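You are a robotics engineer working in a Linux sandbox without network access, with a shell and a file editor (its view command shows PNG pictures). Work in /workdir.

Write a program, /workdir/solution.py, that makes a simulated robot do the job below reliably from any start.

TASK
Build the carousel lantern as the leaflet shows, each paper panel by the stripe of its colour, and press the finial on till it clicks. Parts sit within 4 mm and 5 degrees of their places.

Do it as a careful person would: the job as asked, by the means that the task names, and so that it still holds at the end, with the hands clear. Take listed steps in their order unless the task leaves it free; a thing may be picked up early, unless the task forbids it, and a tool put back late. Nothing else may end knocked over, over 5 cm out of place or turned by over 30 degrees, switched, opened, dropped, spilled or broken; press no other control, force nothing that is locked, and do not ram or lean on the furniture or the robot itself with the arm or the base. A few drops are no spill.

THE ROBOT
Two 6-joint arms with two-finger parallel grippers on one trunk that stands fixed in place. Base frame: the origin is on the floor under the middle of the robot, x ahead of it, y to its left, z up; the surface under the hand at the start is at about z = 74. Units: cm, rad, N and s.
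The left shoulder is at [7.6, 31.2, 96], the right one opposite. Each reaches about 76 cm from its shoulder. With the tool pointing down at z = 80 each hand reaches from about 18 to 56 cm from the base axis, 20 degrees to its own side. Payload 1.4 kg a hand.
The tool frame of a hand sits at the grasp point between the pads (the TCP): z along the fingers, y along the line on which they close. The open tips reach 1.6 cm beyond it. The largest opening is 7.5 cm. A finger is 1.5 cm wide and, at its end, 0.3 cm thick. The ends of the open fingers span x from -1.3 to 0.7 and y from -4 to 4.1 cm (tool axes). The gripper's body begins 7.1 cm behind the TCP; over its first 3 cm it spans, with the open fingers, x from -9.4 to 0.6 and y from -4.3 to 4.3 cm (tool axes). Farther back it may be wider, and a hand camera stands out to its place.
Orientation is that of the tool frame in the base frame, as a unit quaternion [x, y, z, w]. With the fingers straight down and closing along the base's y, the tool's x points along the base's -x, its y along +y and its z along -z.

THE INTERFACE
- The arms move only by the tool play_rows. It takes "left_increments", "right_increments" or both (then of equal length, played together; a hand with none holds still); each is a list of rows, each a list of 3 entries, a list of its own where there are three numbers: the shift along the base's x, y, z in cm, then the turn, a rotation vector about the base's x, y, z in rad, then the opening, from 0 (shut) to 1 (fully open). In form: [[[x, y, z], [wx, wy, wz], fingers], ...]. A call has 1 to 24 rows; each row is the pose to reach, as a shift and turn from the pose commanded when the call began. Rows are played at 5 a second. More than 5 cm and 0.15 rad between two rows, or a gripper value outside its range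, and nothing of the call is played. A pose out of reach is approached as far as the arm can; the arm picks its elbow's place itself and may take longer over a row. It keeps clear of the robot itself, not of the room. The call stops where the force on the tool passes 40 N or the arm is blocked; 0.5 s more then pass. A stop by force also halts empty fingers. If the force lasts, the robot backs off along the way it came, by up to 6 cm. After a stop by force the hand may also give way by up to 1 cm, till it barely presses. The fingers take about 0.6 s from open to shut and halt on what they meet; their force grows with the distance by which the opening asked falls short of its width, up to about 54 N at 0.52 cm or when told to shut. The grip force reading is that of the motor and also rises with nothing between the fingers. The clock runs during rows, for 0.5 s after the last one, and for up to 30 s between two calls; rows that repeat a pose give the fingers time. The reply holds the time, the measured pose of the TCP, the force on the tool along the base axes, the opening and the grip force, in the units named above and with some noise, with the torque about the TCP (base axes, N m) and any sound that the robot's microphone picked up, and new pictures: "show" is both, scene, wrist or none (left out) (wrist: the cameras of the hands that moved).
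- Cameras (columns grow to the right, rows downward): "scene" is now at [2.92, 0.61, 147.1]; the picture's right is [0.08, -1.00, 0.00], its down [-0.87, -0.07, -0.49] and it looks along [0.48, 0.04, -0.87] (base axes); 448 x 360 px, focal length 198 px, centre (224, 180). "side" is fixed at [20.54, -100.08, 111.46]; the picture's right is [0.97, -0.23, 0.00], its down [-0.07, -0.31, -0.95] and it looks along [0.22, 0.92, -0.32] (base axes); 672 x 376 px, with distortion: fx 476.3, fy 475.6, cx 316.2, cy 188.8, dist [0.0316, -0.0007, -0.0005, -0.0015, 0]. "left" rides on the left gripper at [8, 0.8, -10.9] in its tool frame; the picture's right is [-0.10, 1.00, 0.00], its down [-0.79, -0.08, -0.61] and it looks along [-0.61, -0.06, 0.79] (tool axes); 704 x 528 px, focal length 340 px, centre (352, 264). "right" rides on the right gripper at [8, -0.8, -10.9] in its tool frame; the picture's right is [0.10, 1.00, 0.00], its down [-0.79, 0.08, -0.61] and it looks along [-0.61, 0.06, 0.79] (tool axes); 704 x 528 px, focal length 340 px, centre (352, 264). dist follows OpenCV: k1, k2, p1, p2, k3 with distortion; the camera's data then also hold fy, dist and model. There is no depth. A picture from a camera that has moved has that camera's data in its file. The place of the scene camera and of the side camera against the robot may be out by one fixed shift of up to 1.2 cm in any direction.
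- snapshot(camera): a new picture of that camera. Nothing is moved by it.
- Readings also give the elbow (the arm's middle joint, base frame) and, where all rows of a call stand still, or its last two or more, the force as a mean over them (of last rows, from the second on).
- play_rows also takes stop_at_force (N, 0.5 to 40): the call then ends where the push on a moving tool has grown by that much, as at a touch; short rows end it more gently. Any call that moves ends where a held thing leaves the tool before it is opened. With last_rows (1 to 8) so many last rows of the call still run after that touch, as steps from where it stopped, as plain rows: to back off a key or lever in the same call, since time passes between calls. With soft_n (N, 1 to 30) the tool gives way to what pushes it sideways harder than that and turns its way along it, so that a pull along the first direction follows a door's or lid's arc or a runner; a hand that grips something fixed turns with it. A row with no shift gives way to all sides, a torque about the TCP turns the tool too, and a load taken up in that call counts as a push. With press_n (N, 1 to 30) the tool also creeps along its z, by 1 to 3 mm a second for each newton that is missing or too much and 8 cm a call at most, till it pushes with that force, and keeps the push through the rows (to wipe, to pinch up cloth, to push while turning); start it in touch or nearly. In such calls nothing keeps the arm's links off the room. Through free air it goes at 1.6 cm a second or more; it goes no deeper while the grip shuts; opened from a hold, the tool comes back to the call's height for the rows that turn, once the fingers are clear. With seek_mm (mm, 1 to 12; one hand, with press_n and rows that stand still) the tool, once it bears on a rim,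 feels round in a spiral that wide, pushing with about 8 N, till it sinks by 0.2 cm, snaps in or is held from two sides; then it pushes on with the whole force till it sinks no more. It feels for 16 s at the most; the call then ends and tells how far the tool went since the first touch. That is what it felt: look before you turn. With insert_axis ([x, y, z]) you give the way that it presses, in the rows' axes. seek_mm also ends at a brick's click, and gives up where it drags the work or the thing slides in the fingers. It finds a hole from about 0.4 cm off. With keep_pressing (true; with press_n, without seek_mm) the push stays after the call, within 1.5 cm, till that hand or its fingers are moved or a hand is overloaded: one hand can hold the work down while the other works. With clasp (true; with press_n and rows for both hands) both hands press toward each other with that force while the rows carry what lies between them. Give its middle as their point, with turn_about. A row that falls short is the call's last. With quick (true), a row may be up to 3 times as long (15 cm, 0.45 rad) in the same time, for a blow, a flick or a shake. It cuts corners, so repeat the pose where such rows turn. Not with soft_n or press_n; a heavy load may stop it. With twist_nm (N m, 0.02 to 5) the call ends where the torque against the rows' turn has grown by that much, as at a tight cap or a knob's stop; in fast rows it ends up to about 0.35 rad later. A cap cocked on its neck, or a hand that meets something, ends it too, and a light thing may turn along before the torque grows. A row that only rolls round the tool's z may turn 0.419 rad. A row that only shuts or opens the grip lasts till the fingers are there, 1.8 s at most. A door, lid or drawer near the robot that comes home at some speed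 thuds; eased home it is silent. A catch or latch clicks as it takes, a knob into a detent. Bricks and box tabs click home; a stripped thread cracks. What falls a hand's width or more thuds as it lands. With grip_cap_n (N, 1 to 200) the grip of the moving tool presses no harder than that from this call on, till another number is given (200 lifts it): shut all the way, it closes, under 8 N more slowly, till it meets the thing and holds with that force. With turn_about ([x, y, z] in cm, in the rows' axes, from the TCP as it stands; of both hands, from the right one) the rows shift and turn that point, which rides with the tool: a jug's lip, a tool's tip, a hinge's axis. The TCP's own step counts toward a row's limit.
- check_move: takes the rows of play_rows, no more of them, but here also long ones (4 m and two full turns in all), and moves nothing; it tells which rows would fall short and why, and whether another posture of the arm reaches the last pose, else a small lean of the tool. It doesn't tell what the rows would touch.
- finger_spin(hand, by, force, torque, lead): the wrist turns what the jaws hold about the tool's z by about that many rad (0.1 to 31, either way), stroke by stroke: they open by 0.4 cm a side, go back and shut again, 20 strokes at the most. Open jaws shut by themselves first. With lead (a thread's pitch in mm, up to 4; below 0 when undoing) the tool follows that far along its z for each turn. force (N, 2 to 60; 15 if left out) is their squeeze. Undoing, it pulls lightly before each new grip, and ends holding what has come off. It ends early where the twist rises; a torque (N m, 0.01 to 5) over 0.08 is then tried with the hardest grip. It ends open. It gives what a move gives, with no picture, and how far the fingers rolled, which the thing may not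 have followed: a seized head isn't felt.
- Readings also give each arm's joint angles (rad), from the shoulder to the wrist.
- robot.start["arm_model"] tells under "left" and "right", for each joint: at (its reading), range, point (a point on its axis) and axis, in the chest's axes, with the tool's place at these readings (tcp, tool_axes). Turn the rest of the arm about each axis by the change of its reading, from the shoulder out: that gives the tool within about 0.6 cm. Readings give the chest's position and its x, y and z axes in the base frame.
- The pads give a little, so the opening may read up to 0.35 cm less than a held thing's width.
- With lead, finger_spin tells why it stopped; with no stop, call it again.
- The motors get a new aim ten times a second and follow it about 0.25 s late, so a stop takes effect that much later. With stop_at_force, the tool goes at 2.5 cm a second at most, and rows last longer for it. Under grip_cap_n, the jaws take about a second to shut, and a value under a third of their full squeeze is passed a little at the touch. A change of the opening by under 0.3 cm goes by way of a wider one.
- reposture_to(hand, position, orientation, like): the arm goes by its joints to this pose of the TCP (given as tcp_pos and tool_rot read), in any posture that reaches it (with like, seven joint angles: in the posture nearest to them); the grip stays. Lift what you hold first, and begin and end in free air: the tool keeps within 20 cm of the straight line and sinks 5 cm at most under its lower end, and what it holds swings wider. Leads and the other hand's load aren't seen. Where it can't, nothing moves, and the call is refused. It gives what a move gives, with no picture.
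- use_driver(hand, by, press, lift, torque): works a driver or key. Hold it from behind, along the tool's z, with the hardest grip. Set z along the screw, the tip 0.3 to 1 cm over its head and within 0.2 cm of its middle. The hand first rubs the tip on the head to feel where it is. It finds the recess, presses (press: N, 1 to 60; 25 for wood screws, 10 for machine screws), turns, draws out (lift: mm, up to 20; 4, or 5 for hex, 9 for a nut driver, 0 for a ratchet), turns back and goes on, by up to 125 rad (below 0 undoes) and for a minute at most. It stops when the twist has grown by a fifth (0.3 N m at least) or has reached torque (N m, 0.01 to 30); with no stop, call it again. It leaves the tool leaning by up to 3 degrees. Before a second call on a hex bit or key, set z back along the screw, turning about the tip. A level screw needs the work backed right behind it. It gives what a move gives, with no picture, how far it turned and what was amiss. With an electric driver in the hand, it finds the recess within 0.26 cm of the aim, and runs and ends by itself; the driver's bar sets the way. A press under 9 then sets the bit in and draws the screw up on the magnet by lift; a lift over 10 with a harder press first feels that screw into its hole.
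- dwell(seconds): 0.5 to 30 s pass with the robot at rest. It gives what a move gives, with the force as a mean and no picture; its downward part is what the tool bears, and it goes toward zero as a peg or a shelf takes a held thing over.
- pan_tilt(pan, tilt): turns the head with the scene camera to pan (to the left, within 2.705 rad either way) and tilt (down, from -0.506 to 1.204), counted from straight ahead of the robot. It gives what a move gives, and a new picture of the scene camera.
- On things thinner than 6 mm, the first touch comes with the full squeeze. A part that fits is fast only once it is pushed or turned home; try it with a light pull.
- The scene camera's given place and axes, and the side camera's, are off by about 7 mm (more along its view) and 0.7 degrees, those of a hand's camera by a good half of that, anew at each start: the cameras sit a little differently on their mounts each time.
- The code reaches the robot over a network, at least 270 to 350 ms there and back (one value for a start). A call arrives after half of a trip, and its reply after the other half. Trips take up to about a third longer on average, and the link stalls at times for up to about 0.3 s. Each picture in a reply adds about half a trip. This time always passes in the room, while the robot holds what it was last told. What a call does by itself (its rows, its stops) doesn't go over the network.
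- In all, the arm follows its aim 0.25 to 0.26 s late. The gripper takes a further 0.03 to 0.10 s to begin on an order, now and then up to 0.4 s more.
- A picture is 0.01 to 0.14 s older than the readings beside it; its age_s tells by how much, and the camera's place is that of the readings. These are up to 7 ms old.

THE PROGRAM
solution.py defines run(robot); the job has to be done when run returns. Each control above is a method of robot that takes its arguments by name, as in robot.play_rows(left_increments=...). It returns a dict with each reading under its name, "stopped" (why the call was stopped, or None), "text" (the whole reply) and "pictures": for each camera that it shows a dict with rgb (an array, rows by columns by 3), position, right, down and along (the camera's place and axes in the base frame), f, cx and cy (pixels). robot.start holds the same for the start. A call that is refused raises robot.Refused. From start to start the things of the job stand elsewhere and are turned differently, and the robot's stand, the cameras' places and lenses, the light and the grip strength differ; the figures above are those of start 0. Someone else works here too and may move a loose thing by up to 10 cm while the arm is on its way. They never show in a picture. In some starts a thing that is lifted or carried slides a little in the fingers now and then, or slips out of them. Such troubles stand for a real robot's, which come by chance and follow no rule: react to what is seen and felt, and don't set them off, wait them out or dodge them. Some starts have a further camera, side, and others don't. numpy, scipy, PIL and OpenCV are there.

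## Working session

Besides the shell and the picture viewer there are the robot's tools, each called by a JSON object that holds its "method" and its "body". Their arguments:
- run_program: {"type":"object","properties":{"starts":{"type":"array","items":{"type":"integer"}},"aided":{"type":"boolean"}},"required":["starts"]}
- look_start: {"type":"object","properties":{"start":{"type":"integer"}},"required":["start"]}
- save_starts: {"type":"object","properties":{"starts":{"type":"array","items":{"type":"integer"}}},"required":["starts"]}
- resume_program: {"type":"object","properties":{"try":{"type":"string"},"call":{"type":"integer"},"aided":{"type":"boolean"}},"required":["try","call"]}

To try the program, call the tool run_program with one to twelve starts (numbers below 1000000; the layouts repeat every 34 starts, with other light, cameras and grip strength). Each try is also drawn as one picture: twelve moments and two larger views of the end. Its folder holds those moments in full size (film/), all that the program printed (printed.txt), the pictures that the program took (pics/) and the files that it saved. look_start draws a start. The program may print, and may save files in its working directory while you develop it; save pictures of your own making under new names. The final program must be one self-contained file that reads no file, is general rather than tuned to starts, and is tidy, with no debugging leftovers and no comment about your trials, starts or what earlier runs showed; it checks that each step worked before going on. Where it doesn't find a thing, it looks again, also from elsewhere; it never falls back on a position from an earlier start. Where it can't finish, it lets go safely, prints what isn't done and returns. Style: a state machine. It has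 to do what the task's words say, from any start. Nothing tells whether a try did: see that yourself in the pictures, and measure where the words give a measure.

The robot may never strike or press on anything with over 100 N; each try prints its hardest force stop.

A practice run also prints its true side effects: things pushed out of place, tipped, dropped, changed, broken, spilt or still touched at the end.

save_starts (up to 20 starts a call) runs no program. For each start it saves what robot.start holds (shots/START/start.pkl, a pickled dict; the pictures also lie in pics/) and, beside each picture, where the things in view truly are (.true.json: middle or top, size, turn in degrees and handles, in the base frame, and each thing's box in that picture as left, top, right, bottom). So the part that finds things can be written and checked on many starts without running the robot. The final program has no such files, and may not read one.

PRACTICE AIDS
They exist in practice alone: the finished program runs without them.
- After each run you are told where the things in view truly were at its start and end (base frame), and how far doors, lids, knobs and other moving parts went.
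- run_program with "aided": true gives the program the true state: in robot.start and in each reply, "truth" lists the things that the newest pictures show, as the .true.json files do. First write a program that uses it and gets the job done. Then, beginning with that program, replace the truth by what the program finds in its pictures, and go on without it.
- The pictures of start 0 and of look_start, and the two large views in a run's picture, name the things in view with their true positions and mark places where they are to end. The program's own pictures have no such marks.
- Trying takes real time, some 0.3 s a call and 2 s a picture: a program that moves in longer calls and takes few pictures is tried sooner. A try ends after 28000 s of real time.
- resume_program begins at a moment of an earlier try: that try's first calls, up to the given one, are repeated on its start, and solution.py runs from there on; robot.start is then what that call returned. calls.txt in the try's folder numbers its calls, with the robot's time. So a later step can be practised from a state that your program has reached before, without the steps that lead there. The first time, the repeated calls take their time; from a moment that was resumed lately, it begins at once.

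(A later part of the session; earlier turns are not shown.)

```bash
cd /workdir && cat src/geom.py src/kin.py src/shapes.py
```

```text
import itertools
import math

import cv2
import numpy as np
from scipy.spatial import cKDTree
from scipy.spatial.distance import cdist
from scipy.spatial.transform import Rotation

UP = np.array([0.0, 0.0, 1.0])
TABLE_Z = 74.0
QUARTER = math.pi / 2
DEGREE = math.pi / 180
RANDOM = np.random.default_rng(1)


# ---------------------------------------------------------------- poses

def rot(vector):
    return cv2.Rodrigues(np.asarray(vector, float))[0]


def rotvec(R):
    axis = 0.5 * np.array([R[2, 1] - R[1, 2], R[0, 2] - R[2, 0], R[1, 0] - R[0, 1]])
    sine, cosine = math.sqrt(axis @ axis), 0.5 * (R[0, 0] + R[1, 1] + R[2, 2] - 1.0)
    if cosine < -0.9:
        return Rotation.from_matrix(R).as_rotvec()
    return axis * (math.atan2(sine, cosine) / sine if sine > 1e-9 else 1.0)


def rot_x(turn):
    return rot([turn, 0.0, 0.0])


def rot_y(turn):
    return rot([0.0, turn, 0.0])


def rot_z(turn):
    return rot([0.0, 0.0, turn])


def pose(position=(0, 0, 0), turn=None):
    out = np.eye(4)
    out[:3, 3] = position
    if turn is not None:
        out[:3, :3] = turn
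    return out


def inv(T):
    return pose(-T[:3, :3].T @ T[:3, 3], T[:3, :3].T)


def apply(T, points):
    return np.asarray(points, float) @ T[:3, :3].T + T[:3, 3]


def shifted(T, shift):
    return pose(T[:3, 3] + np.asarray(shift, float), T[:3, :3])


def hat(v):
    return np.array([[0.0, -v[2], v[1]], [v[2], 0.0, -v[0]], [-v[1], v[0], 0.0]])


def sweep(turn):
    W = hat(turn)
    return np.eye(3) + W / 2 + W @ W / 6


def screw(twist):
    """The pose that a small twist (shift, turn) leads to."""
    return pose(sweep(twist[3:]) @ twist[:3], rot(twist[3:]))


def unscrew(T):
    turn = rotvec(T[:3, :3])
    return np.concatenate([np.linalg.solve(sweep(turn), T[:3, 3]), turn])


def adjoint(T):
    out = np.zeros((6, 6))
    out[:3, :3] = out[3:, 3:] = T[:3, :3]
    out[:3, 3:] = hat(T[:3, 3]) @ T[:3, :3]
    return out


def between(A, B, share):
    """The pose so far along the straight way from A to B."""
    return pose(A[:3, 3] + share * (B[:3, 3] - A[:3, 3]),
                rot(share * rotvec(B[:3, :3] @ A[:3, :3].T)) @ A[:3, :3])


def distance(A, B):
    return float(np.linalg.norm(A[:3, 3] - B[:3, 3]))


def angle(A, B):
    return float(np.linalg.norm(rotvec(B[:3, :3] @ A[:3, :3].T)))


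def unit(v):
    v = np.asarray(v, float)
    return v / max(np.linalg.norm(v), 1e-12)


def wrap(turn, period=2 * math.pi):
    return (turn + period / 2) % period - period / 2


def yaw_of(T):
    return math.atan2(T[1, 0] - T[0, 1], T[0, 0] + T[1, 1])


def tilt_of(T):
    return math.acos(min(1.0, max(-1.0, T[2, 2])))


def down(yaw=0.0, pitch=0.0, roll=0.0):
    """Tool axes with the fingers down; pitch leans them away from the camera's side."""
    return rot_z(yaw) @ rot_y(-pitch) @ rot_x(roll) @ np.diag([-1.0, 1.0, -1.0])


# ---------------------------------------------------------------- arm kinematics
# Joints, alike for both arms: heading, shoulder, elbow, wrist pitch, wrist swing, roll.

HANDS = ("left", "right")
SIDE = {"left": 1.0, "right": -1.0}
UPPER_ARM, FOREARM, FOREARM_BEND = 26.4, math.hypot(24.5, 6.0), math.atan2(6.0, 24.5)
WRIST_LINK = 7.395
TCP_FROM_WRIST = np.array([4.4, 0.0, 16.63])
JOINT_LOW = np.array([-2.5, -1.535, 0.24, -1.535, -1.535, -2.059])
JOINT_HIGH = np.array([2.5, 2.059, 3.054, 1.535, 1.535, 2.059])
FLIP = np.diag([-1.0, 1.0, -1.0])


def other(hand):
    return "left" if hand == "right" else "right"


def shoulder(hand):
    return np.array([6.0, 30.0 * SIDE[hand], 96.0])


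def joints_from_reading(hand, angles):
    s = SIDE[hand]
    return np.array([-s * angles[0], angles[1], angles[3], angles[4],
                     s * (angles[5] - math.pi / 2), s * angles[6]])


def chain(hand, q):
    """The tool's pose, and a point on and the direction of each joint's axis."""
    ch, sh = math.cos(q[0]), math.sin(q[0])
    ahead, across = np.array([ch, sh, 0.0]), np.array([-sh, ch, 0.0])
    p0 = shoulder(hand)
    p1 = p0 + 2.0 * ahead
    p2 = p1 + UPPER_ARM * (math.sin(q[1]) * ahead + math.cos(q[1]) * UP)
    a = q[1] + q[2] - FOREARM_BEND
    p3 = p2 + FOREARM * (math.sin(a) * ahead + math.cos(a) * UP)
    a = q[1] + q[2] + q[3] - math.pi
    swing_axis = math.cos(a) * ahead - math.sin(a) * UP
    link = math.sin(a) * ahead + math.cos(a) * UP
    p4 = p3 - WRIST_LINK * link
    c, s = math.cos(q[4]), math.sin(q[4])
    side, back = c * across + s * link, c * link - s * across
    c, s = math.cos(q[5]), math.sin(q[5])
    R = np.array([-c * swing_axis - s * side, c * side - s * swing_axis, -back]).T
    return (pose(p4 + R @ TCP_FROM_WRIST, R), np.array([p0, p1, p2, p3, p4, p4]),
            np.array([UP, across, across, across, swing_axis, back]))


def forward(hand, q):
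    return chain(hand, q)[0]


def jacobian(hand, q):
    T, points, axes = chain(hand, q)
    return np.vstack([np.cross(axes, T[:3, 3] - points).T, axes.T])


def inverse(hand, T):
    """The elbow-up joints for a tool pose, or None beyond the arm's length."""
    R = T[:3, :3]
    w = T[:3, 3] - R @ TCP_FROM_WRIST - shoulder(hand)
    heading = math.atan2(w[1], w[0])
    ch, sh = math.cos(heading), math.sin(heading)
    M = np.array([[ch, sh, 0.0], [-sh, ch, 0.0], [0.0, 0.0, 1.0]]) @ R @ FLIP
    pitch = math.atan2(M[0, 2], M[2, 2])
    swing = -math.asin(min(1.0, max(-1.0, M[1, 2])))
    roll = math.atan2(M[1, 0], M[1, 1])
    r = math.hypot(w[0], w[1]) - 2.0 + WRIST_LINK * math.sin(pitch)
    z = w[2] + WRIST_LINK * math.cos(pitch)
    c = (r * r + z * z - UPPER_ARM ** 2 - FOREARM ** 2) / (2 * UPPER_ARM * FOREARM)
    if abs(c) >= 1.0:
        return None
    bend = math.acos(c)
    lift = math.atan2(r, z) - math.atan2(FOREARM * math.sin(bend), UPPER_ARM + FOREARM * c)
    elbow = bend + FOREARM_BEND
    return np.array([heading, lift, elbow, wrap(pitch + math.pi - lift - elbow), swing, roll])


def joint_margin(q):
    """How far (rad) the nearest joint is from its end; negative when out of reach."""
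    if q is None:
        return -1.0
    room = np.minimum(q - JOINT_LOW, JOINT_HIGH - q)
    room[2] = min(0.5 * (q[2] - JOINT_LOW[2] - 0.15), JOINT_HIGH[2] - q[2])
    return float(room.min())


def camera_mount(hand):
    """The nominal pose of a hand's camera in its tool frame."""
    s = SIDE[hand]
    R = np.array([[-0.0975 * s, 0.9952, 0.0], [-0.7871, -0.077 * s, -0.612], [-0.6091, -0.0597 * s, 0.7908]]).T
    return pose([8.0, 0.78 * s, -10.9], Rotation.from_matrix(R).as_matrix())


# ---------------------------------------------------------------- what the things look like

# Hue and its half width (degrees), then the ranges of saturation and of brightness.
TONES = {
    "any": (0, 360, 0.0, 1.0, 0.0, 1.0),
    "lacquer": (3, 16, 0.33, 1.0, 0.10, 0.70),
    "red": (358, 13, 0.45, 1.0, 0.52, 1.0),
    "green": (132, 28, 0.33, 1.0, 0.20, 1.0),
    "blue": (222, 18, 0.42, 1.0, 0.25, 1.0),
    "yellow": (49, 9, 0.58, 1.0, 0.55, 1.0),
    "gold": (45, 11, 0.62, 1.0, 0.18, 1.0),
    "bamboo": (41, 14, 0.16, 0.72, 0.25, 1.0),
    "white": (0, 360, 0.0, 0.14, 0.88, 1.0),
    "paper": (0, 360, 0.0, 0.16, 0.58, 1.0),
}
TONE_NAMES = list(TONES)
TONE_TABLE = np.array(list(TONES.values()), np.float32)
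EDGE_STEP = 0.22


class Shape:
    """Solids that block and hide, edges to measure, and coloured spots to search by."""

    def __init__(self):
        self.turn = np.eye(3)
        self.solids, self.lines, self.flanks, self.spots = [], [], [], []

    def quarters(self):
        """What is added in the loop over this is repeated on all four sides."""
        for k in range(4):
            self.turn = rot_z(k * QUARTER).round()
            yield k
        self.turn = np.eye(3)

    def box(self, low, high, is_round=False):
        low, high = np.array(low, float), np.array(high, float)
        self.solids.append([*self.turn @ (low + high) / 2, *abs(self.turn @ (high - low)) / 2, is_round])

    def drum(self, radius, bottom, top, at=(0, 0)):
        self.box((at[0] - radius, at[1] - radius, bottom), (at[0] + radius, at[1] + radius, top), True)

    def edge(self, points, tangents, inward, tone):
        columns = [np.broadcast_to(v, points.shape) @ self.turn.T for v in (points, tangents, inward)]
        marks = np.tile([TONE_NAMES.index(tone), len(self.lines)], (len(points), 1))
        self.lines.append(np.hstack(columns + [marks]))

    def line(self, a, b, inward, tone):
        a, b = np.array(a, float), np.array(b, float)
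        count = max(1, min(40, int((np.linalg.norm(b - a) - 0.2) / EDGE_STEP)))
        shares = (np.arange(count)[:, None] + 1.0) / (count + 1.0)
        self.edge(a + shares * (b - a), (b - a) / (count + 1.0), np.array(inward, float), tone)

    def ring(self, radius, z, tone, at=(0, 0), inward=1.0, rise=0.0):
        count = max(10, min(72, int(2 * math.pi * radius / EDGE_STEP)))
        turns = np.arange(count) * 2 * math.pi / count
        out = np.stack([np.cos(turns), np.sin(turns), 0 * turns], 1)
        self.edge(radius * out + [*at, z], np.cross(UP, out) * 2 * math.pi * radius / count,
                  rise * UP - inward * out, tone)

    def outline(self, corners, tone, inward=1.0):
        corners = np.array(corners, float)
        for a, b in zip(corners, np.roll(corners, -1, 0)):
            self.line(a, b, inward * unit(corners.mean(0) - (a + b) / 2), tone)

    def square(self, x0, x1, y0, y1, z, tone, inward=1.0):
        self.outline([(x0, y0, z), (x1, y0, z), (x1, y1, z), (x0, y1, z)], tone, inward)

    def block(self, low, high, tone):
        self.box(low, high)
        ends = np.array([low, high], float)
        for axis in range(3):
            for i, j in itertools.product((0, 1), repeat=2):
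                a = ends[np.roll([0, i, j], axis), [0, 1, 2]]
                b = ends[np.roll([1, i, j], axis), [0, 1, 2]]
                self.line(a, b, np.sign(ends.mean(0) - (a + b) / 2), tone)

    def turned(self, profile, tone, at=(0, 0)):
        """A round piece, by the (radius, z) corners of its profile from below."""
        for (r0, z0), (r1, z1) in zip(profile, profile[1:]):
            if z1 > z0:
                self.flanks.append((r0, z0, r1, z1, TONE_NAMES.index(tone), at))
                self.drum(min(r0, r1), z0, z1, at)

    def patch(self, xs, ys, zs, tone, weight=1.0):
        points = np.array(list(itertools.product(xs, ys, zs)), float) @ self.turn.T
        self.spots += [[*p, TONE_NAMES.index(tone), weight] for p in points]

    def halo(self, radius, z, tone, weight=1.0, count=10):
        for turn in np.arange(count) * 2 * math.pi / count:
            self.patch([radius * math.cos(turn)], [radius * math.sin(turn)], [z], tone, weight)

    def done(self):
        self.solids = np.array(self.solids, float)
        self.spots = np.array(self.spots, float).reshape(-1, 5)
        self.lines = np.vstack(self.lines) if self.lines else np.zeros((0, 11))
        return self

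    def edges(self, eye):
        """Rows of point, tangent, inward, tone and edge number, with the round pieces' outlines."""
        rows = [self.lines]
        number = self.lines[-1, 10] if len(self.lines) else 0
        for r0, z0, r1, z1, tone, at in self.flanks:
            to_eye = eye - [*at, z0]
            cosine = (r0 + (r1 - r0) / (z1 - z0) * to_eye[2]) / max(math.hypot(*to_eye[:2]), 1e-6)
            count = max(1, int(math.hypot(z1 - z0, r1 - r0) / EDGE_STEP))
            for side in (-1, 1):
                number += 1
                if abs(cosine) < 0.95:
                    turn = math.atan2(to_eye[1], to_eye[0]) + side * math.acos(cosine)
                    out = np.array([math.cos(turn), math.sin(turn), 0.0])
                    step = ((r1 - r0) * out + (z1 - z0) * UP) / count
                    points = r0 * out + [*at, z0] + (np.arange(count)[:, None] + 0.5) * step
                    rows.append(np.hstack([points, np.tile([*step, *-out, tone, number], (count, 1))]))
        return np.vstack(rows)


STRIPES = ("green", "blue", "red", "yellow")      # round the base, from its +x side to the left
RACK_ORDER = ("green", "red", "blue", "yellow")
BASE_TOP = 76.8
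BOARD_TOP = 74.8
SOCKET = 7.0
WELL = 3.6
WELL_DEPTH = 0.5
POST_HEIGHT = 13.0
TENON = 2.0
PANEL_HALF, PANEL_HEIGHT = 6.55, 12.8
BAR_Y, BAR_TOP = -4.0, 2.1


def base_shape():
    s = Shape()
    s.box((-9.6, -9.6, -2.8), (9.6, 9.6, 0))
    s.box((-10, -10, -2.8), (10, 10, -2.3))
    for k in s.quarters():
        s.line((9.59, -9.59, 0), (9.59, 9.59, 0), (-1, 0, 0), "lacquer")
        s.square(SOCKET - 0.63, SOCKET + 0.63, SOCKET - 0.63, SOCKET + 0.63, 0, "lacquer", -1)
        s.square(7.7, 9.1, -4.5, 4.5, 0.05, STRIPES[k])
        s.patch([8.4], np.linspace(-3.9, 3.9, 7), [0], STRIPES[k], 1.5)
        s.patch([8.6], [-8.6, -6, 6], [0], "lacquer", 0.7)
        s.patch([6.3], [-4, 0, 4], [0], "lacquer", 0.7)
        s.patch([11.3], [-8, -4, 0, 4, 8], [-2.8], "lacquer", -0.5)
    for y in (-WELL, WELL):
        s.ring(1.9, 0, "lacquer", (0, y), -1)
    s.ring(0.43, 0, "lacquer", (0, 0), -1)
    return s.done()


def rack_shape():
    s = Shape()
    s.box((-12.5, -16.5, -0.8), (12.5, 16.5, 0))
    s.square(-12.5, 12.5, -16.5, 16.5, 0, "bamboo")
    s.block((-10.7, BAR_Y - 2, 0), (10.7, BAR_Y + 2, BAR_TOP), "bamboo")
    s.block((7.6, -12.6, 0), (9.8, -10.4, 2.0), "bamboo")
    s.patch(np.linspace(-11, 11, 6), [-15, -11, -8], [0], "bamboo", 0.5)
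    s.patch([-11.5], [-3, 2, 7, 12, 15], [0], "bamboo", 0.5)
    s.patch([-14], np.linspace(-15, 15, 7), [-0.8], "bamboo", -0.5)
    s.patch(np.linspace(-11, 11, 6), [-18], [-0.8], "bamboo", -0.5)
    for k, colour in enumerate(RACK_ORDER):
        x = -8.7 + 5.8 * k
        s.box((x - 0.8, 3, 0), (x + 0.8, 14, 2.5))
        s.patch([x], [3.4, 4.6, 12.4, 13.6], [10.2, 11.5], colour)
        s.patch([x], [BAR_Y], [7, 10, 13, 15], "bamboo", 0.5)
    return s.done()


def post_shape():
    """Grooved on its +x and -y faces; the origin is on the shoulder above the tenon."""
    s = Shape()
    s.block((-0.9, -0.9, 0), (0.9, 0.9, POST_HEIGHT), "bamboo")
    for side in (-1, 1):
        s.line((0.9, 0.26 * side, 0), (0.9, 0.26 * side, POST_HEIGHT), (0, side, 0), "bamboo")
        s.line((0.26 * side, -0.9, 0), (0.26 * side, -0.9, POST_HEIGHT), (side, 0, 0), "bamboo")
    s.block((-0.6, -0.6, -TENON), (0.6, 0.6, 0), "bamboo")
    s.turned([(0.33, POST_HEIGHT), (0.33, POST_HEIGHT + 0.7), (0.12, POST_HEIGHT + 1.3)], "bamboo")
    s.patch([0], [0], np.linspace(1, 12, 8), "bamboo")
    return s.done()


def panel_shape(colour):
    """It faces along x; the origin is in the middle of its lower edge."""
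    s = Shape()
    s.block((-0.2, -PANEL_HALF, 0), (0.2, PANEL_HALF, PANEL_HEIGHT), "bamboo")
    for x in (-0.2, 0.2):
        s.outline([(x, -5.85, 0.7), (x, 5.85, 0.7), (x, 5.85, 12.1), (x, -5.85, 12.1)], colour)
    s.patch([0], [-5.1, -3.9, 3.9, 5.1], [1.4, 2.6, 10.2, 11.4], colour)
    return s.done()


def spindle_shape():
    s = Shape()
    s.turned([(0.4, -1.9), (0.4, 0), (0.8, 0), (0.8, 2.8), (0.33, 3.2), (0.33, 9.0)], "bamboo")
    s.patch([0], [0], np.linspace(0.5, 8.5, 8), "bamboo")
    return s.done()


def light_shape():
    s = Shape()
    s.turned([(1.8, 0), (1.8, 1.6)], "any")
    s.ring(1.8, 1.6, "white")
    s.halo(0.5, 1.6, "white", count=4)
    s.halo(1.2, 1.6, "white", count=8)
    s.halo(3.2, 1.0, "white", -1.0, 12)
    return s.done()


def carousel_shape():
    """The origin is in the middle of the ring's upper rim."""
    s = Shape()
    s.drum(4.6, -0.5, -0.1)
    s.ring(4.7, 0, "red", rise=-1.0)
    s.turned([(0.6, 0), (0.6, 1.8)], "bamboo")
    s.halo(4.6, -0.1, "red", 1.0, 16)
    s.halo(3.0, -0.2, "gold", 0.7, 16)
    s.halo(6.2, -0.2, "red", -0.4, 12)
    return s.done()


def frame_shape():
    """The origin is in the middle of its underside."""
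    s = Shape()
    for _ in s.quarters():
        s.box((5.6, -8.4, 0), (8.4, 8.4, 0.8))
        s.box((0, -1.2, 0), (5.6, 1.2, 0.8))
        s.line((8.4, -8.4, 0.8), (8.4, 8.4, 0.8), (-1, 0, 0), "lacquer")
        s.line((8.4, -8.4, 0), (8.4, 8.4, 0), (-1, 0, 1), "lacquer")
        s.square(1.2, 5.6, 1.2, 5.6, 0.8, "lacquer", -1)
        s.ring(0.42, 0.8, "lacquer", (SOCKET, SOCKET), -1)
        s.patch([7.3], [-7.8, -5, -2.5, 0, 2.5, 5], [0.8], "lacquer")
        s.patch([2.2, 4.2], [0], [0.8], "lacquer")
        s.patch([2.6, 4.2], [2.6, 4.2], [0.8], "lacquer", -0.7)
        s.patch([10], [-7, -2.5, 2.5, 7], [0.4], "lacquer", -0.7)
    s.turned([(0.35, 0.8), (0.35, 1.6)], "bamboo")
    return s.done()


def finial_shape():
    s = Shape()
    s.turned([(0.9, 0), (0.9, 1.2), (1.4, 1.9), (1.35, 2.5), (0.1, 4.0)], "gold")
    s.halo(0.7, 2.2, "gold", count=6)
    s.patch([0], [0], [0.6, 1.4, 3.2], "gold")
    s.halo(3.0, 1.6, "gold", -0.7, 12)
    return s.done()


def blocks_shape(*blocks):
    s = Shape()
    for low, high in blocks:
        s.box(low, high)
    return s.done()
```

```bash
cd /workdir && cat src/world.py src/vision.py
```

```text
# ---------------------------------------------------------------- the estimate of where everything is

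STATE_SIZE = 200


class Body:
    """A thing with an uncertain pose, which rides with its parent."""

    def __init__(self, world, name, shape=None):
        self.name, self.shape = name, shape
        self.parent, self.local = None, None
        self.slots = world.reserve(self, 6)

    def pose(self):
        return self.local if self.parent is None else self.parent.pose() @ self.local

    def jacobian(self):
        J = np.zeros((6, STATE_SIZE)) if self.parent is None else self.parent.jacobian()
        J[:, self.slots] += adjoint(self.pose())
        return J

    def correct(self, step):
        if self.local is not None:
            self.local = self.local @ screw(step[self.slots])

    def rides_on(self, node):
        return self is node or self.parent is node or (isinstance(self.parent, Body) and self.parent.rides_on(node))


class World:
    """One Kalman filter over the errors of both arms, their cameras and all things."""

    def __init__(self):
        self.covariance = np.zeros((STATE_SIZE, STATE_SIZE))
        self.nodes, self.arms, self.used = [], [], 0

    def reserve(self, node, size):
        self.nodes.append(node)
        self.used += size
        return slice(self.used - size, self.used)

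    def things(self):
        return [n for n in self.nodes if isinstance(n, Body) and n.shape is not None and n.local is not None]

    def forget(self, slots):
        self.covariance[slots, :] = 0.0
        self.covariance[:, slots] = 0.0

    def put(self, body, local, sigma, parent=None, about=None):
        body.parent, body.local = parent, local
        self.forget(body.slots)
        self.loosen(body, sigma, about)

    def loosen(self, body, sigma, about=None):
        """Adds doubt about a pose: shifts and turns along the axes of `about`, or the body's own."""
        A = np.eye(6) if about is None else adjoint(inv(body.pose()) @ about)
        self.covariance[body.slots, body.slots] += (A * np.square(sigma)) @ A.T

    def attach(self, body, parent):
        """From now on the body rides with this parent; where it is stays as known."""
        F = np.eye(STATE_SIZE)
        F[body.slots] = self.sensitivity(parent, body)
        body.local = body.pose() if parent is None else inv(parent.pose()) @ body.pose()
        body.parent = parent
        self.covariance = F @ self.covariance @ F.T

    @staticmethod
    def sensitivity(seen_from, body):
        J = body.jacobian() if seen_from is None else body.jacobian() - seen_from.jacobian()
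        return adjoint(inv(body.pose())) @ J

    def doubt(self, seen_from, body):
        """The covariance of a body's pose against another node, in the body's axes."""
        H = self.sensitivity(seen_from, body)
        return H @ self.covariance @ H.T + np.diag([1e-6] * 3 + [1e-9] * 3)

    def measure(self, seen_from, body, seen, information, pull):
        """Takes in that the body was seen near the pose `seen`, with this information about it."""
        total = np.zeros(STATE_SIZE)
        for _ in range(3):
            H = self.sensitivity(seen_from, body)
            here = body.pose() if seen_from is None else inv(seen_from.pose()) @ body.pose()
            PH = self.covariance @ H.T
            gain = PH @ np.linalg.inv(np.eye(6) + information @ H @ PH)
            step = gain @ (pull + information @ (unscrew(inv(here) @ seen) + H @ total)) - total
            for node in self.nodes:
                node.correct(step)
            total += step
        self.covariance -= gain @ information @ PH.T
        self.covariance = (self.covariance + self.covariance.T) / 2


class Solids:
    """The boxes and drums of some bodies, ready for tests of distance and of sight."""

    def __init__(self, placed):
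        rows = [np.zeros((0, 16))]
        for shape, T in placed:
            back = inv(T)
            turn = np.tile(back[:3, :3].ravel(), (len(shape.solids), 1))
            rows.append(np.hstack([turn, back[:3, 3] - shape.solids[:, :3], shape.solids[:, 3:]]))
        rows = np.vstack(rows)
        self.turn, self.offset = rows[:, :9].reshape(-1, 3, 3), rows[:, 9:12, None]
        self.half, self.is_round = rows[:, 12:15, None], rows[:, 15] > 0

    def gap(self, balls):
        """The least room between these solids and some balls (x, y, z, radius)."""
        if len(self.half) == 0 or len(balls) == 0:
            return 99.0
        p = np.abs(self.turn @ balls[:, :3].T + self.offset)
        p[self.is_round, 0] = np.hypot(p[self.is_round, 0], p[self.is_round, 1])
        p[self.is_round, 1] = 0.0
        p -= self.half
        outside = np.sqrt(np.square(np.maximum(p, 0.0)).sum(1))
        return float((outside + np.minimum(p.max(1), 0.0) - balls[:, 3]).min())

    def hide(self, points, eye, grow):
        p = self.turn @ points.T + self.offset
        d = self.turn @ (eye - points).T + 1e-9
        half = np.maximum(self.half + grow, 1e-3)
        near, far = (-half * np.sign(d) - p) / d, (half * np.sign(d) - p) / d
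        p, d = p[self.is_round, :2], d[self.is_round, :2]
        a, b = (d * d).sum(1), (p * d).sum(1)
        root = b * b - a * ((p * p).sum(1) - half[self.is_round, 0] ** 2)
        root = np.sign(root) * np.sqrt(np.abs(root))
        near[self.is_round, 0], far[self.is_round, 0] = (-b - root) / a, (root - b) / a
        near, far = near.max(1), far.min(1)
        return ((near < far) & (far > 0.0) & (near < 1.0)).any(0)


def balls_hide(balls, points, eye, grow):
    rays = points - eye
    length = np.linalg.norm(rays, axis=1)
    centres = balls[:, :3] - eye
    along = np.clip(centres @ (rays / length[:, None]).T, 0.0, None)
    reach = np.minimum(along, length)
    apart = np.square(centres).sum(1)[:, None] - 2 * along * reach + reach * reach
    return (apart < np.square(balls[:, 3:] + grow)).any(0)


# ---------------------------------------------------------------- pictures

def tone_match(hsv, tone):
    """How well (0 to 1) colours fit tones, given as rows of TONE_TABLE."""
    off = np.abs((hsv[..., 0] - tone[..., 0] + 180.0) % 360.0 - 180.0)
    fit = np.minimum((tone[..., 1] - off) / 6.0,
                     np.minimum(hsv[..., 1] - tone[..., 2], hsv[..., 2] - tone[..., 4]) / 0.1)
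    fit = np.minimum(fit, np.minimum(tone[..., 3] - hsv[..., 1], tone[..., 5] - hsv[..., 2]) / 0.1
                     + 0.0)
    return np.clip(fit + 0.5, 0.0, 1.0)


def open_ended(table):
    table = table.copy()
    table[:, [2, 4]] -= table[:, [2, 4]] <= 0.0
    table[:, [3, 5]] += table[:, [3, 5]] >= 1.0
    return table


TONE_LIMITS = open_ended(TONE_TABLE)


def sample(image, uv, border=0.0):
    uv = uv.astype(np.float32)
    return cv2.remap(image, uv[..., 0], uv[..., 1], cv2.INTER_LINEAR, borderValue=border)


def camera_pose(data):
    axes = np.array([data["right"], data["down"], data["along"]], float).T
    return pose(data["position"], Rotation.from_matrix(axes).as_matrix())


class Picture:
    """A picture, and the finding and measuring of things in it."""

    def __init__(self, world, camera, data, grey_part):
        self.world, self.camera = world, camera
        self.focal, self.centre = data["f"], np.array([data["cx"] - 0.5, data["cy"] - 0.5])
        rgb = np.asarray(data["rgb"], np.float32) / 255.0
        self.size = np.array(rgb.shape[1::-1])
        grey = self.project(apply(inv(camera.pose()), grey_part))
        cast = np.median(sample(rgb, np.clip(grey, 1, self.size - 2)[None])[0], 0) + 0.02
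        burnt = np.clip((rgb.min(2, keepdims=True) - 0.85) / 0.1, 0.0, 1.0)
        self.rgb = rgb * (burnt + (1 - burnt) * np.clip(cast[1] / cast, 0.87, 1.15) ** 0.8).astype(np.float32)
        self.hsv = cv2.cvtColor(self.rgb, cv2.COLOR_RGB2HSV)
        self.maps = {}

    def project(self, points):
        return points[..., :2] / np.maximum(points[..., 2:], 0.5) * self.focal + self.centre

    def inside(self, uv, border=4):
        return ((uv > border) & (uv < self.size - 1 - border)).all(-1)

    def tone_map(self, tone, blur):
        key = (tone, round(blur, 1))
        if key not in self.maps:
            if (tone, 0) not in self.maps:
                self.maps[tone, 0] = tone_match(self.hsv, TONE_LIMITS[tone])
            self.maps[key] = cv2.GaussianBlur(self.maps[tone, 0], (0, 0), max(blur, 0.3))
        return self.maps[key]

    def hidden(self, points, body):
        """Which of these points of a body the arms or other things hide."""
        eye = self.camera.pose()[:3, 3]
        others = Solids([(b.shape, b.pose()) for b in self.world.things() if b is not body])
        return others.hide(points, eye, 0.04) | self.behind_arms(points)

    def behind_arms(self, points):
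        eye = self.camera.pose()[:3, 3]
        balls = np.vstack([arm.balls() for arm in self.world.arms])
        return balls_hide(balls[np.linalg.norm(balls[:, :3] - eye, axis=1) > balls[:, 3] + 2.5], points, eye, 0.15)

    # ---- the search by colour

    def colour_score(self, spots, poses, blur):
        """For many poses of a body in the camera's frame: how well its spots' colours fit (up to 1)."""
        uv = self.project(spots[:, :3] @ poses[:, :3, :3].transpose(0, 2, 1) + poses[:, None, :3, 3])
        score = np.zeros(len(poses))
        for tone in np.unique(spots[:, 3]).astype(int):
            some = spots[:, 3] == tone
            for k in range(0, len(poses), 30000):
                score[k:k + 30000] += sample(self.tone_map(tone, blur), uv[k:k + 30000, some], 0.1) @ spots[some, 4]
        return score / np.maximum(spots[:, 4], 0.0).sum()

    def colour_fit(self, spots, seen, doubt):
        """The best fit by colour near a pose in the camera's frame, and its score."""
        root = np.linalg.cholesky(doubt)
        g = np.eye(3)[:2] @ seen[:3, :3] * self.focal / max(seen[2, 3], 5.0)
        rows = np.vstack([np.hstack([np.tile(v, (len(spots), 1)), np.cross(spots[:, :3], v)]) for v in g]) @ root
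        spread = rows.T @ rows / len(rows)
        width = max(math.sqrt(np.trace(spread)) / 2, 1.0)
        tries = RANDOM.normal(size=(1500, 6)) * 1.3
        while True:
            twists = tries @ root.T
            poses = np.tile(np.eye(4), (len(tries), 1, 1))
            poses[:, :3, :3] = Rotation.from_rotvec(twists[:, 3:]).as_matrix()
            poses[:, :3, 3] = twists[:, :3] + np.cross(twists[:, 3:], twists[:, :3]) / 2
            poses = seen @ poses
            score = self.colour_score(spots, poses, min(width / 2, 6.0) if width > 1.0 else 0.5)
            order = np.argsort(0.004 * np.square(tries).sum(1) - score)
            if width <= 1.0:
                return poses[order[0]], float(score[order[0]])
            width /= 1.4
            jitter = np.linalg.cholesky(np.linalg.inv(4 * np.eye(6) + 3 * spread / width ** 2))
            tries = np.repeat(tries[order[:25]], 24, 0) + RANDOM.normal(size=(600, 6)) @ jitter.T

    # ---- the measuring by edges

    def outline(self, body, seen):
        """The body's edge points that are in sight when it has this pose in the camera's frame."""
        eye = inv(seen)[:3, 3]
        edges = body.shape.edges(eye)
        points = apply(seen, edges[:, :3])
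        edges = edges[self.inside(self.project(points)) & (points[:, 2] > 3.0)]
        edges = edges[~Solids([(body.shape, np.eye(4))]).hide(edges[:, :3], eye, -0.015)]
        return Outline(self, edges[~self.hidden(apply(self.camera.pose() @ seen, edges[:, :3]), body)], seen)

    def locate(self, body, least=0.5, reach=40.0):
        """Measures a body near where it is thought to be and updates the world with it.

        Gives the share of its outline that was found, or None where too little of it is in sight.
        """
        prior = inv(self.camera.pose()) @ body.pose()
        doubt = self.world.doubt(self.camera, body)
        seen, search = prior, doubt
        outline = self.outline(body, seen)
        if outline.length() < 25.0:
            return None
        if outline.spread(search) > reach / 3 and len(body.shape.spots):
            spots = body.shape.spots[~self.behind_arms(apply(body.pose(), body.shape.spots[:, :3]))]
            if np.maximum(spots[:, 4], 0.0).sum() > 3.0:
                seen = self.colour_fit(spots, seen, doubt)[0]
                search = np.linalg.inv(np.linalg.inv(doubt) + outline.stiffness() / 3.0 ** 2)
                outline = self.outline(body, seen)
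        for _ in range(2):
            if outline.length() >= 25.0 and outline.spread(search) > 1.0:
                seen = seen @ screw(outline.best_shift(search, reach))
                search = np.linalg.inv(np.linalg.inv(search) + outline.stiffness() / 1.0 ** 2)
                outline = self.outline(body, seen)
        if outline.length() < 25.0:
            return None
        firmness = np.linalg.inv(doubt)
        for width in (1.6, 1.2, 0.9, 0.7):
            information, pull, _ = outline.match(width)
            seen = seen @ screw(np.linalg.solve(information + firmness, pull + firmness @ unscrew(inv(seen) @ prior)))
            outline = Outline(self, outline.edges, seen)
        information, pull, found = outline.match(0.7)
        if found >= least:
            self.world.measure(self.camera, body, seen, information, pull)
        return found


class Outline:
    """Edge points as a picture shows them, and how they would move with the body."""

    def __init__(self, picture, edges, seen):
        self.picture, self.edges = picture, edges
        R, points = seen[:3, :3], apply(seen, edges[:, :3])
        self.uv = picture.project(points)
        along = (picture.project(points + 0.01 * edges[:, 3:6] @ R.T) - self.uv) * 100.0
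        self.step = np.linalg.norm(along, axis=1) + 1e-9
        self.along = along / self.step[:, None]
        self.normal = self.along[:, ::-1] * [-1.0, 1.0]
        inward = picture.project(points + 0.01 * edges[:, 6:9] @ R.T) - self.uv
        self.normal *= np.where((inward * self.normal).sum(1) < 0.0, -1.0, 1.0)[:, None]
        tilt = -(self.normal * points[:, :2]).sum(1) / points[:, 2]
        g = np.column_stack([self.normal, tilt]) @ R * (picture.focal / points[:, 2:])
        self.rows = np.hstack([g, np.cross(edges[:, :3], g)])
        self.number = edges[:, 10].astype(int)
        self.weight = np.minimum(self.step, 5.0) / np.maximum(self.crowd(), 1.0) ** 3

    def crowd(self):
        """More than 1 for points that lie too near to another edge to be told from it."""
        crowd = np.ones(len(self.uv))
        if len(self.uv):
            i, j = cKDTree(self.uv).query_pairs(5.0, output_type="ndarray").T
            close = ((self.number[i] != self.number[j]) & (np.abs((self.along[i] * self.along[j]).sum(1)) > 0.9)
                     & (np.abs(((self.uv[i] - self.uv[j]) * self.normal[i]).sum(1)) < 2.2))
            crowd[i[close]] = crowd[j[close]] = 2.0
        return crowd

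    def length(self):
        return float(self.weight.sum())

    def stiffness(self):
        return (self.rows.T * self.weight) @ self.rows / self.length()

    def spread(self, doubt):
        return math.sqrt(np.percentile(((self.rows @ doubt) * self.rows).sum(1), 90))

    def profiles(self, reach, step, some=slice(None)):
        """Across each edge point: offsets, the contrast there, and how much it looks like this edge."""
        pad = int(round(2.0 / step))
        count = int(math.ceil(reach / step))
        offsets = np.arange(-count - pad, count + pad + 1) * step
        uv = self.uv[some, None] + offsets[:, None] * self.normal[some, None]
        colours = sum(sample(self.picture.rgb, uv + shift * self.along[some, None]) for shift in (-1.2, 0, 1.2)) / 3
        rise = colours[:, pad + 1:len(offsets) - pad + 1] - colours[:, pad - 1:-pad - 1]
        contrast = np.linalg.norm(rise, axis=2) / (2 * step) * self.picture.inside(uv[:, pad:-pad], 1)
        tone = tone_match(cv2.cvtColor(colours[:, 2 * pad:], cv2.COLOR_RGB2HSV),
                          TONE_LIMITS[self.edges[some, 9].astype(int), None])
        peak = contrast >= cv2.dilate(contrast, np.ones((1, 3), np.uint8))
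        return offsets[pad:-pad], contrast, peak * contrast / (contrast + 0.03) * (0.3 + 0.7 * tone)

    def best_shift(self, doubt, reach):
        """The twist within this doubt that lays the outline best on the picture's edges."""
        some = np.unique(np.searchsorted(np.cumsum(self.weight), (np.arange(220) + 0.5) * self.length() / 220))
        root = np.linalg.cholesky(doubt)
        rows = self.rows[some] @ root
        width = min(self.spread(doubt), reach / 3)
        offsets, _, likeness = self.profiles(3.5 * width + 2.0, 1.0, some)
        likeness = np.square(likeness).astype(np.float32)
        spread = rows.T @ rows / len(rows)
        tries = np.vstack([np.zeros(6), RANDOM.normal(size=(2500, 6)) * 1.2])
        width = max(width / 2.5, 0.8)
        while True:
            span = int(2 * width) + 1
            padded = np.pad(likeness, ((0, 0), (span, span)))
            table = np.max([padded[:, k:k + len(offsets)] * math.exp(-0.5 * ((k - span) / width) ** 2)
                            for k in range(2 * span + 1)], 0)
            at = np.clip(np.rint(tries @ rows.T - offsets[0]).astype(int), 0, len(offsets) - 1)
            score = table[np.arange(len(rows)), at].mean(1) - 0.004 * np.square(tries).sum(1)
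            best = tries[np.argsort(-score)[:30]]
            if width <= 0.6:
                return root @ best[0]
            width /= 1.35
            jitter = np.linalg.cholesky(np.linalg.inv(4 * np.eye(6) + 2 * spread / width ** 2))
            tries = np.vstack([best, np.repeat(best, 25, 0) + RANDOM.normal(size=(750, 6)) @ jitter.T])

    def match(self, width):
        """What the nearest edges in the picture tell of the pose, and the share of points that have one."""
        offsets, contrast, likeness = self.profiles(2.5 * width + 0.5, 0.5)
        at = (likeness * np.exp(-0.5 * (offsets / (1.5 * width)) ** 2))[:, 1:-1].argmax(1) + 1
        k = np.arange(len(at))
        a, b, c = contrast[k, at - 1], contrast[k, at], contrast[k, at + 1]
        self.miss = offsets[at] + np.clip(0.25 * (a - c) / np.minimum(a - 2 * b + c, -1e-6), -0.3, 0.3)
        self.sure = np.clip((likeness[k, at] - 0.1) / 0.3, 0.0, 1.0)
        weight = self.weight * self.sure / (1 + (self.miss / (0.6 * width)) ** 2) ** 2 / (4.0 * 0.35 ** 2)
        rows = np.column_stack([self.rows, self.miss])
        shared = np.zeros((self.number.max() + 1, 7))
        np.add.at(shared, self.number, rows * weight[:, None])
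        total = (rows.T * weight) @ rows - (shared.T / (np.bincount(self.number, weight) + 1 / 0.25 ** 2)) @ shared
        found = float(self.weight @ (self.sure * (np.abs(self.miss) < 0.9))) / self.length()
        return total[:6, :6], total[:6, 6], found
```

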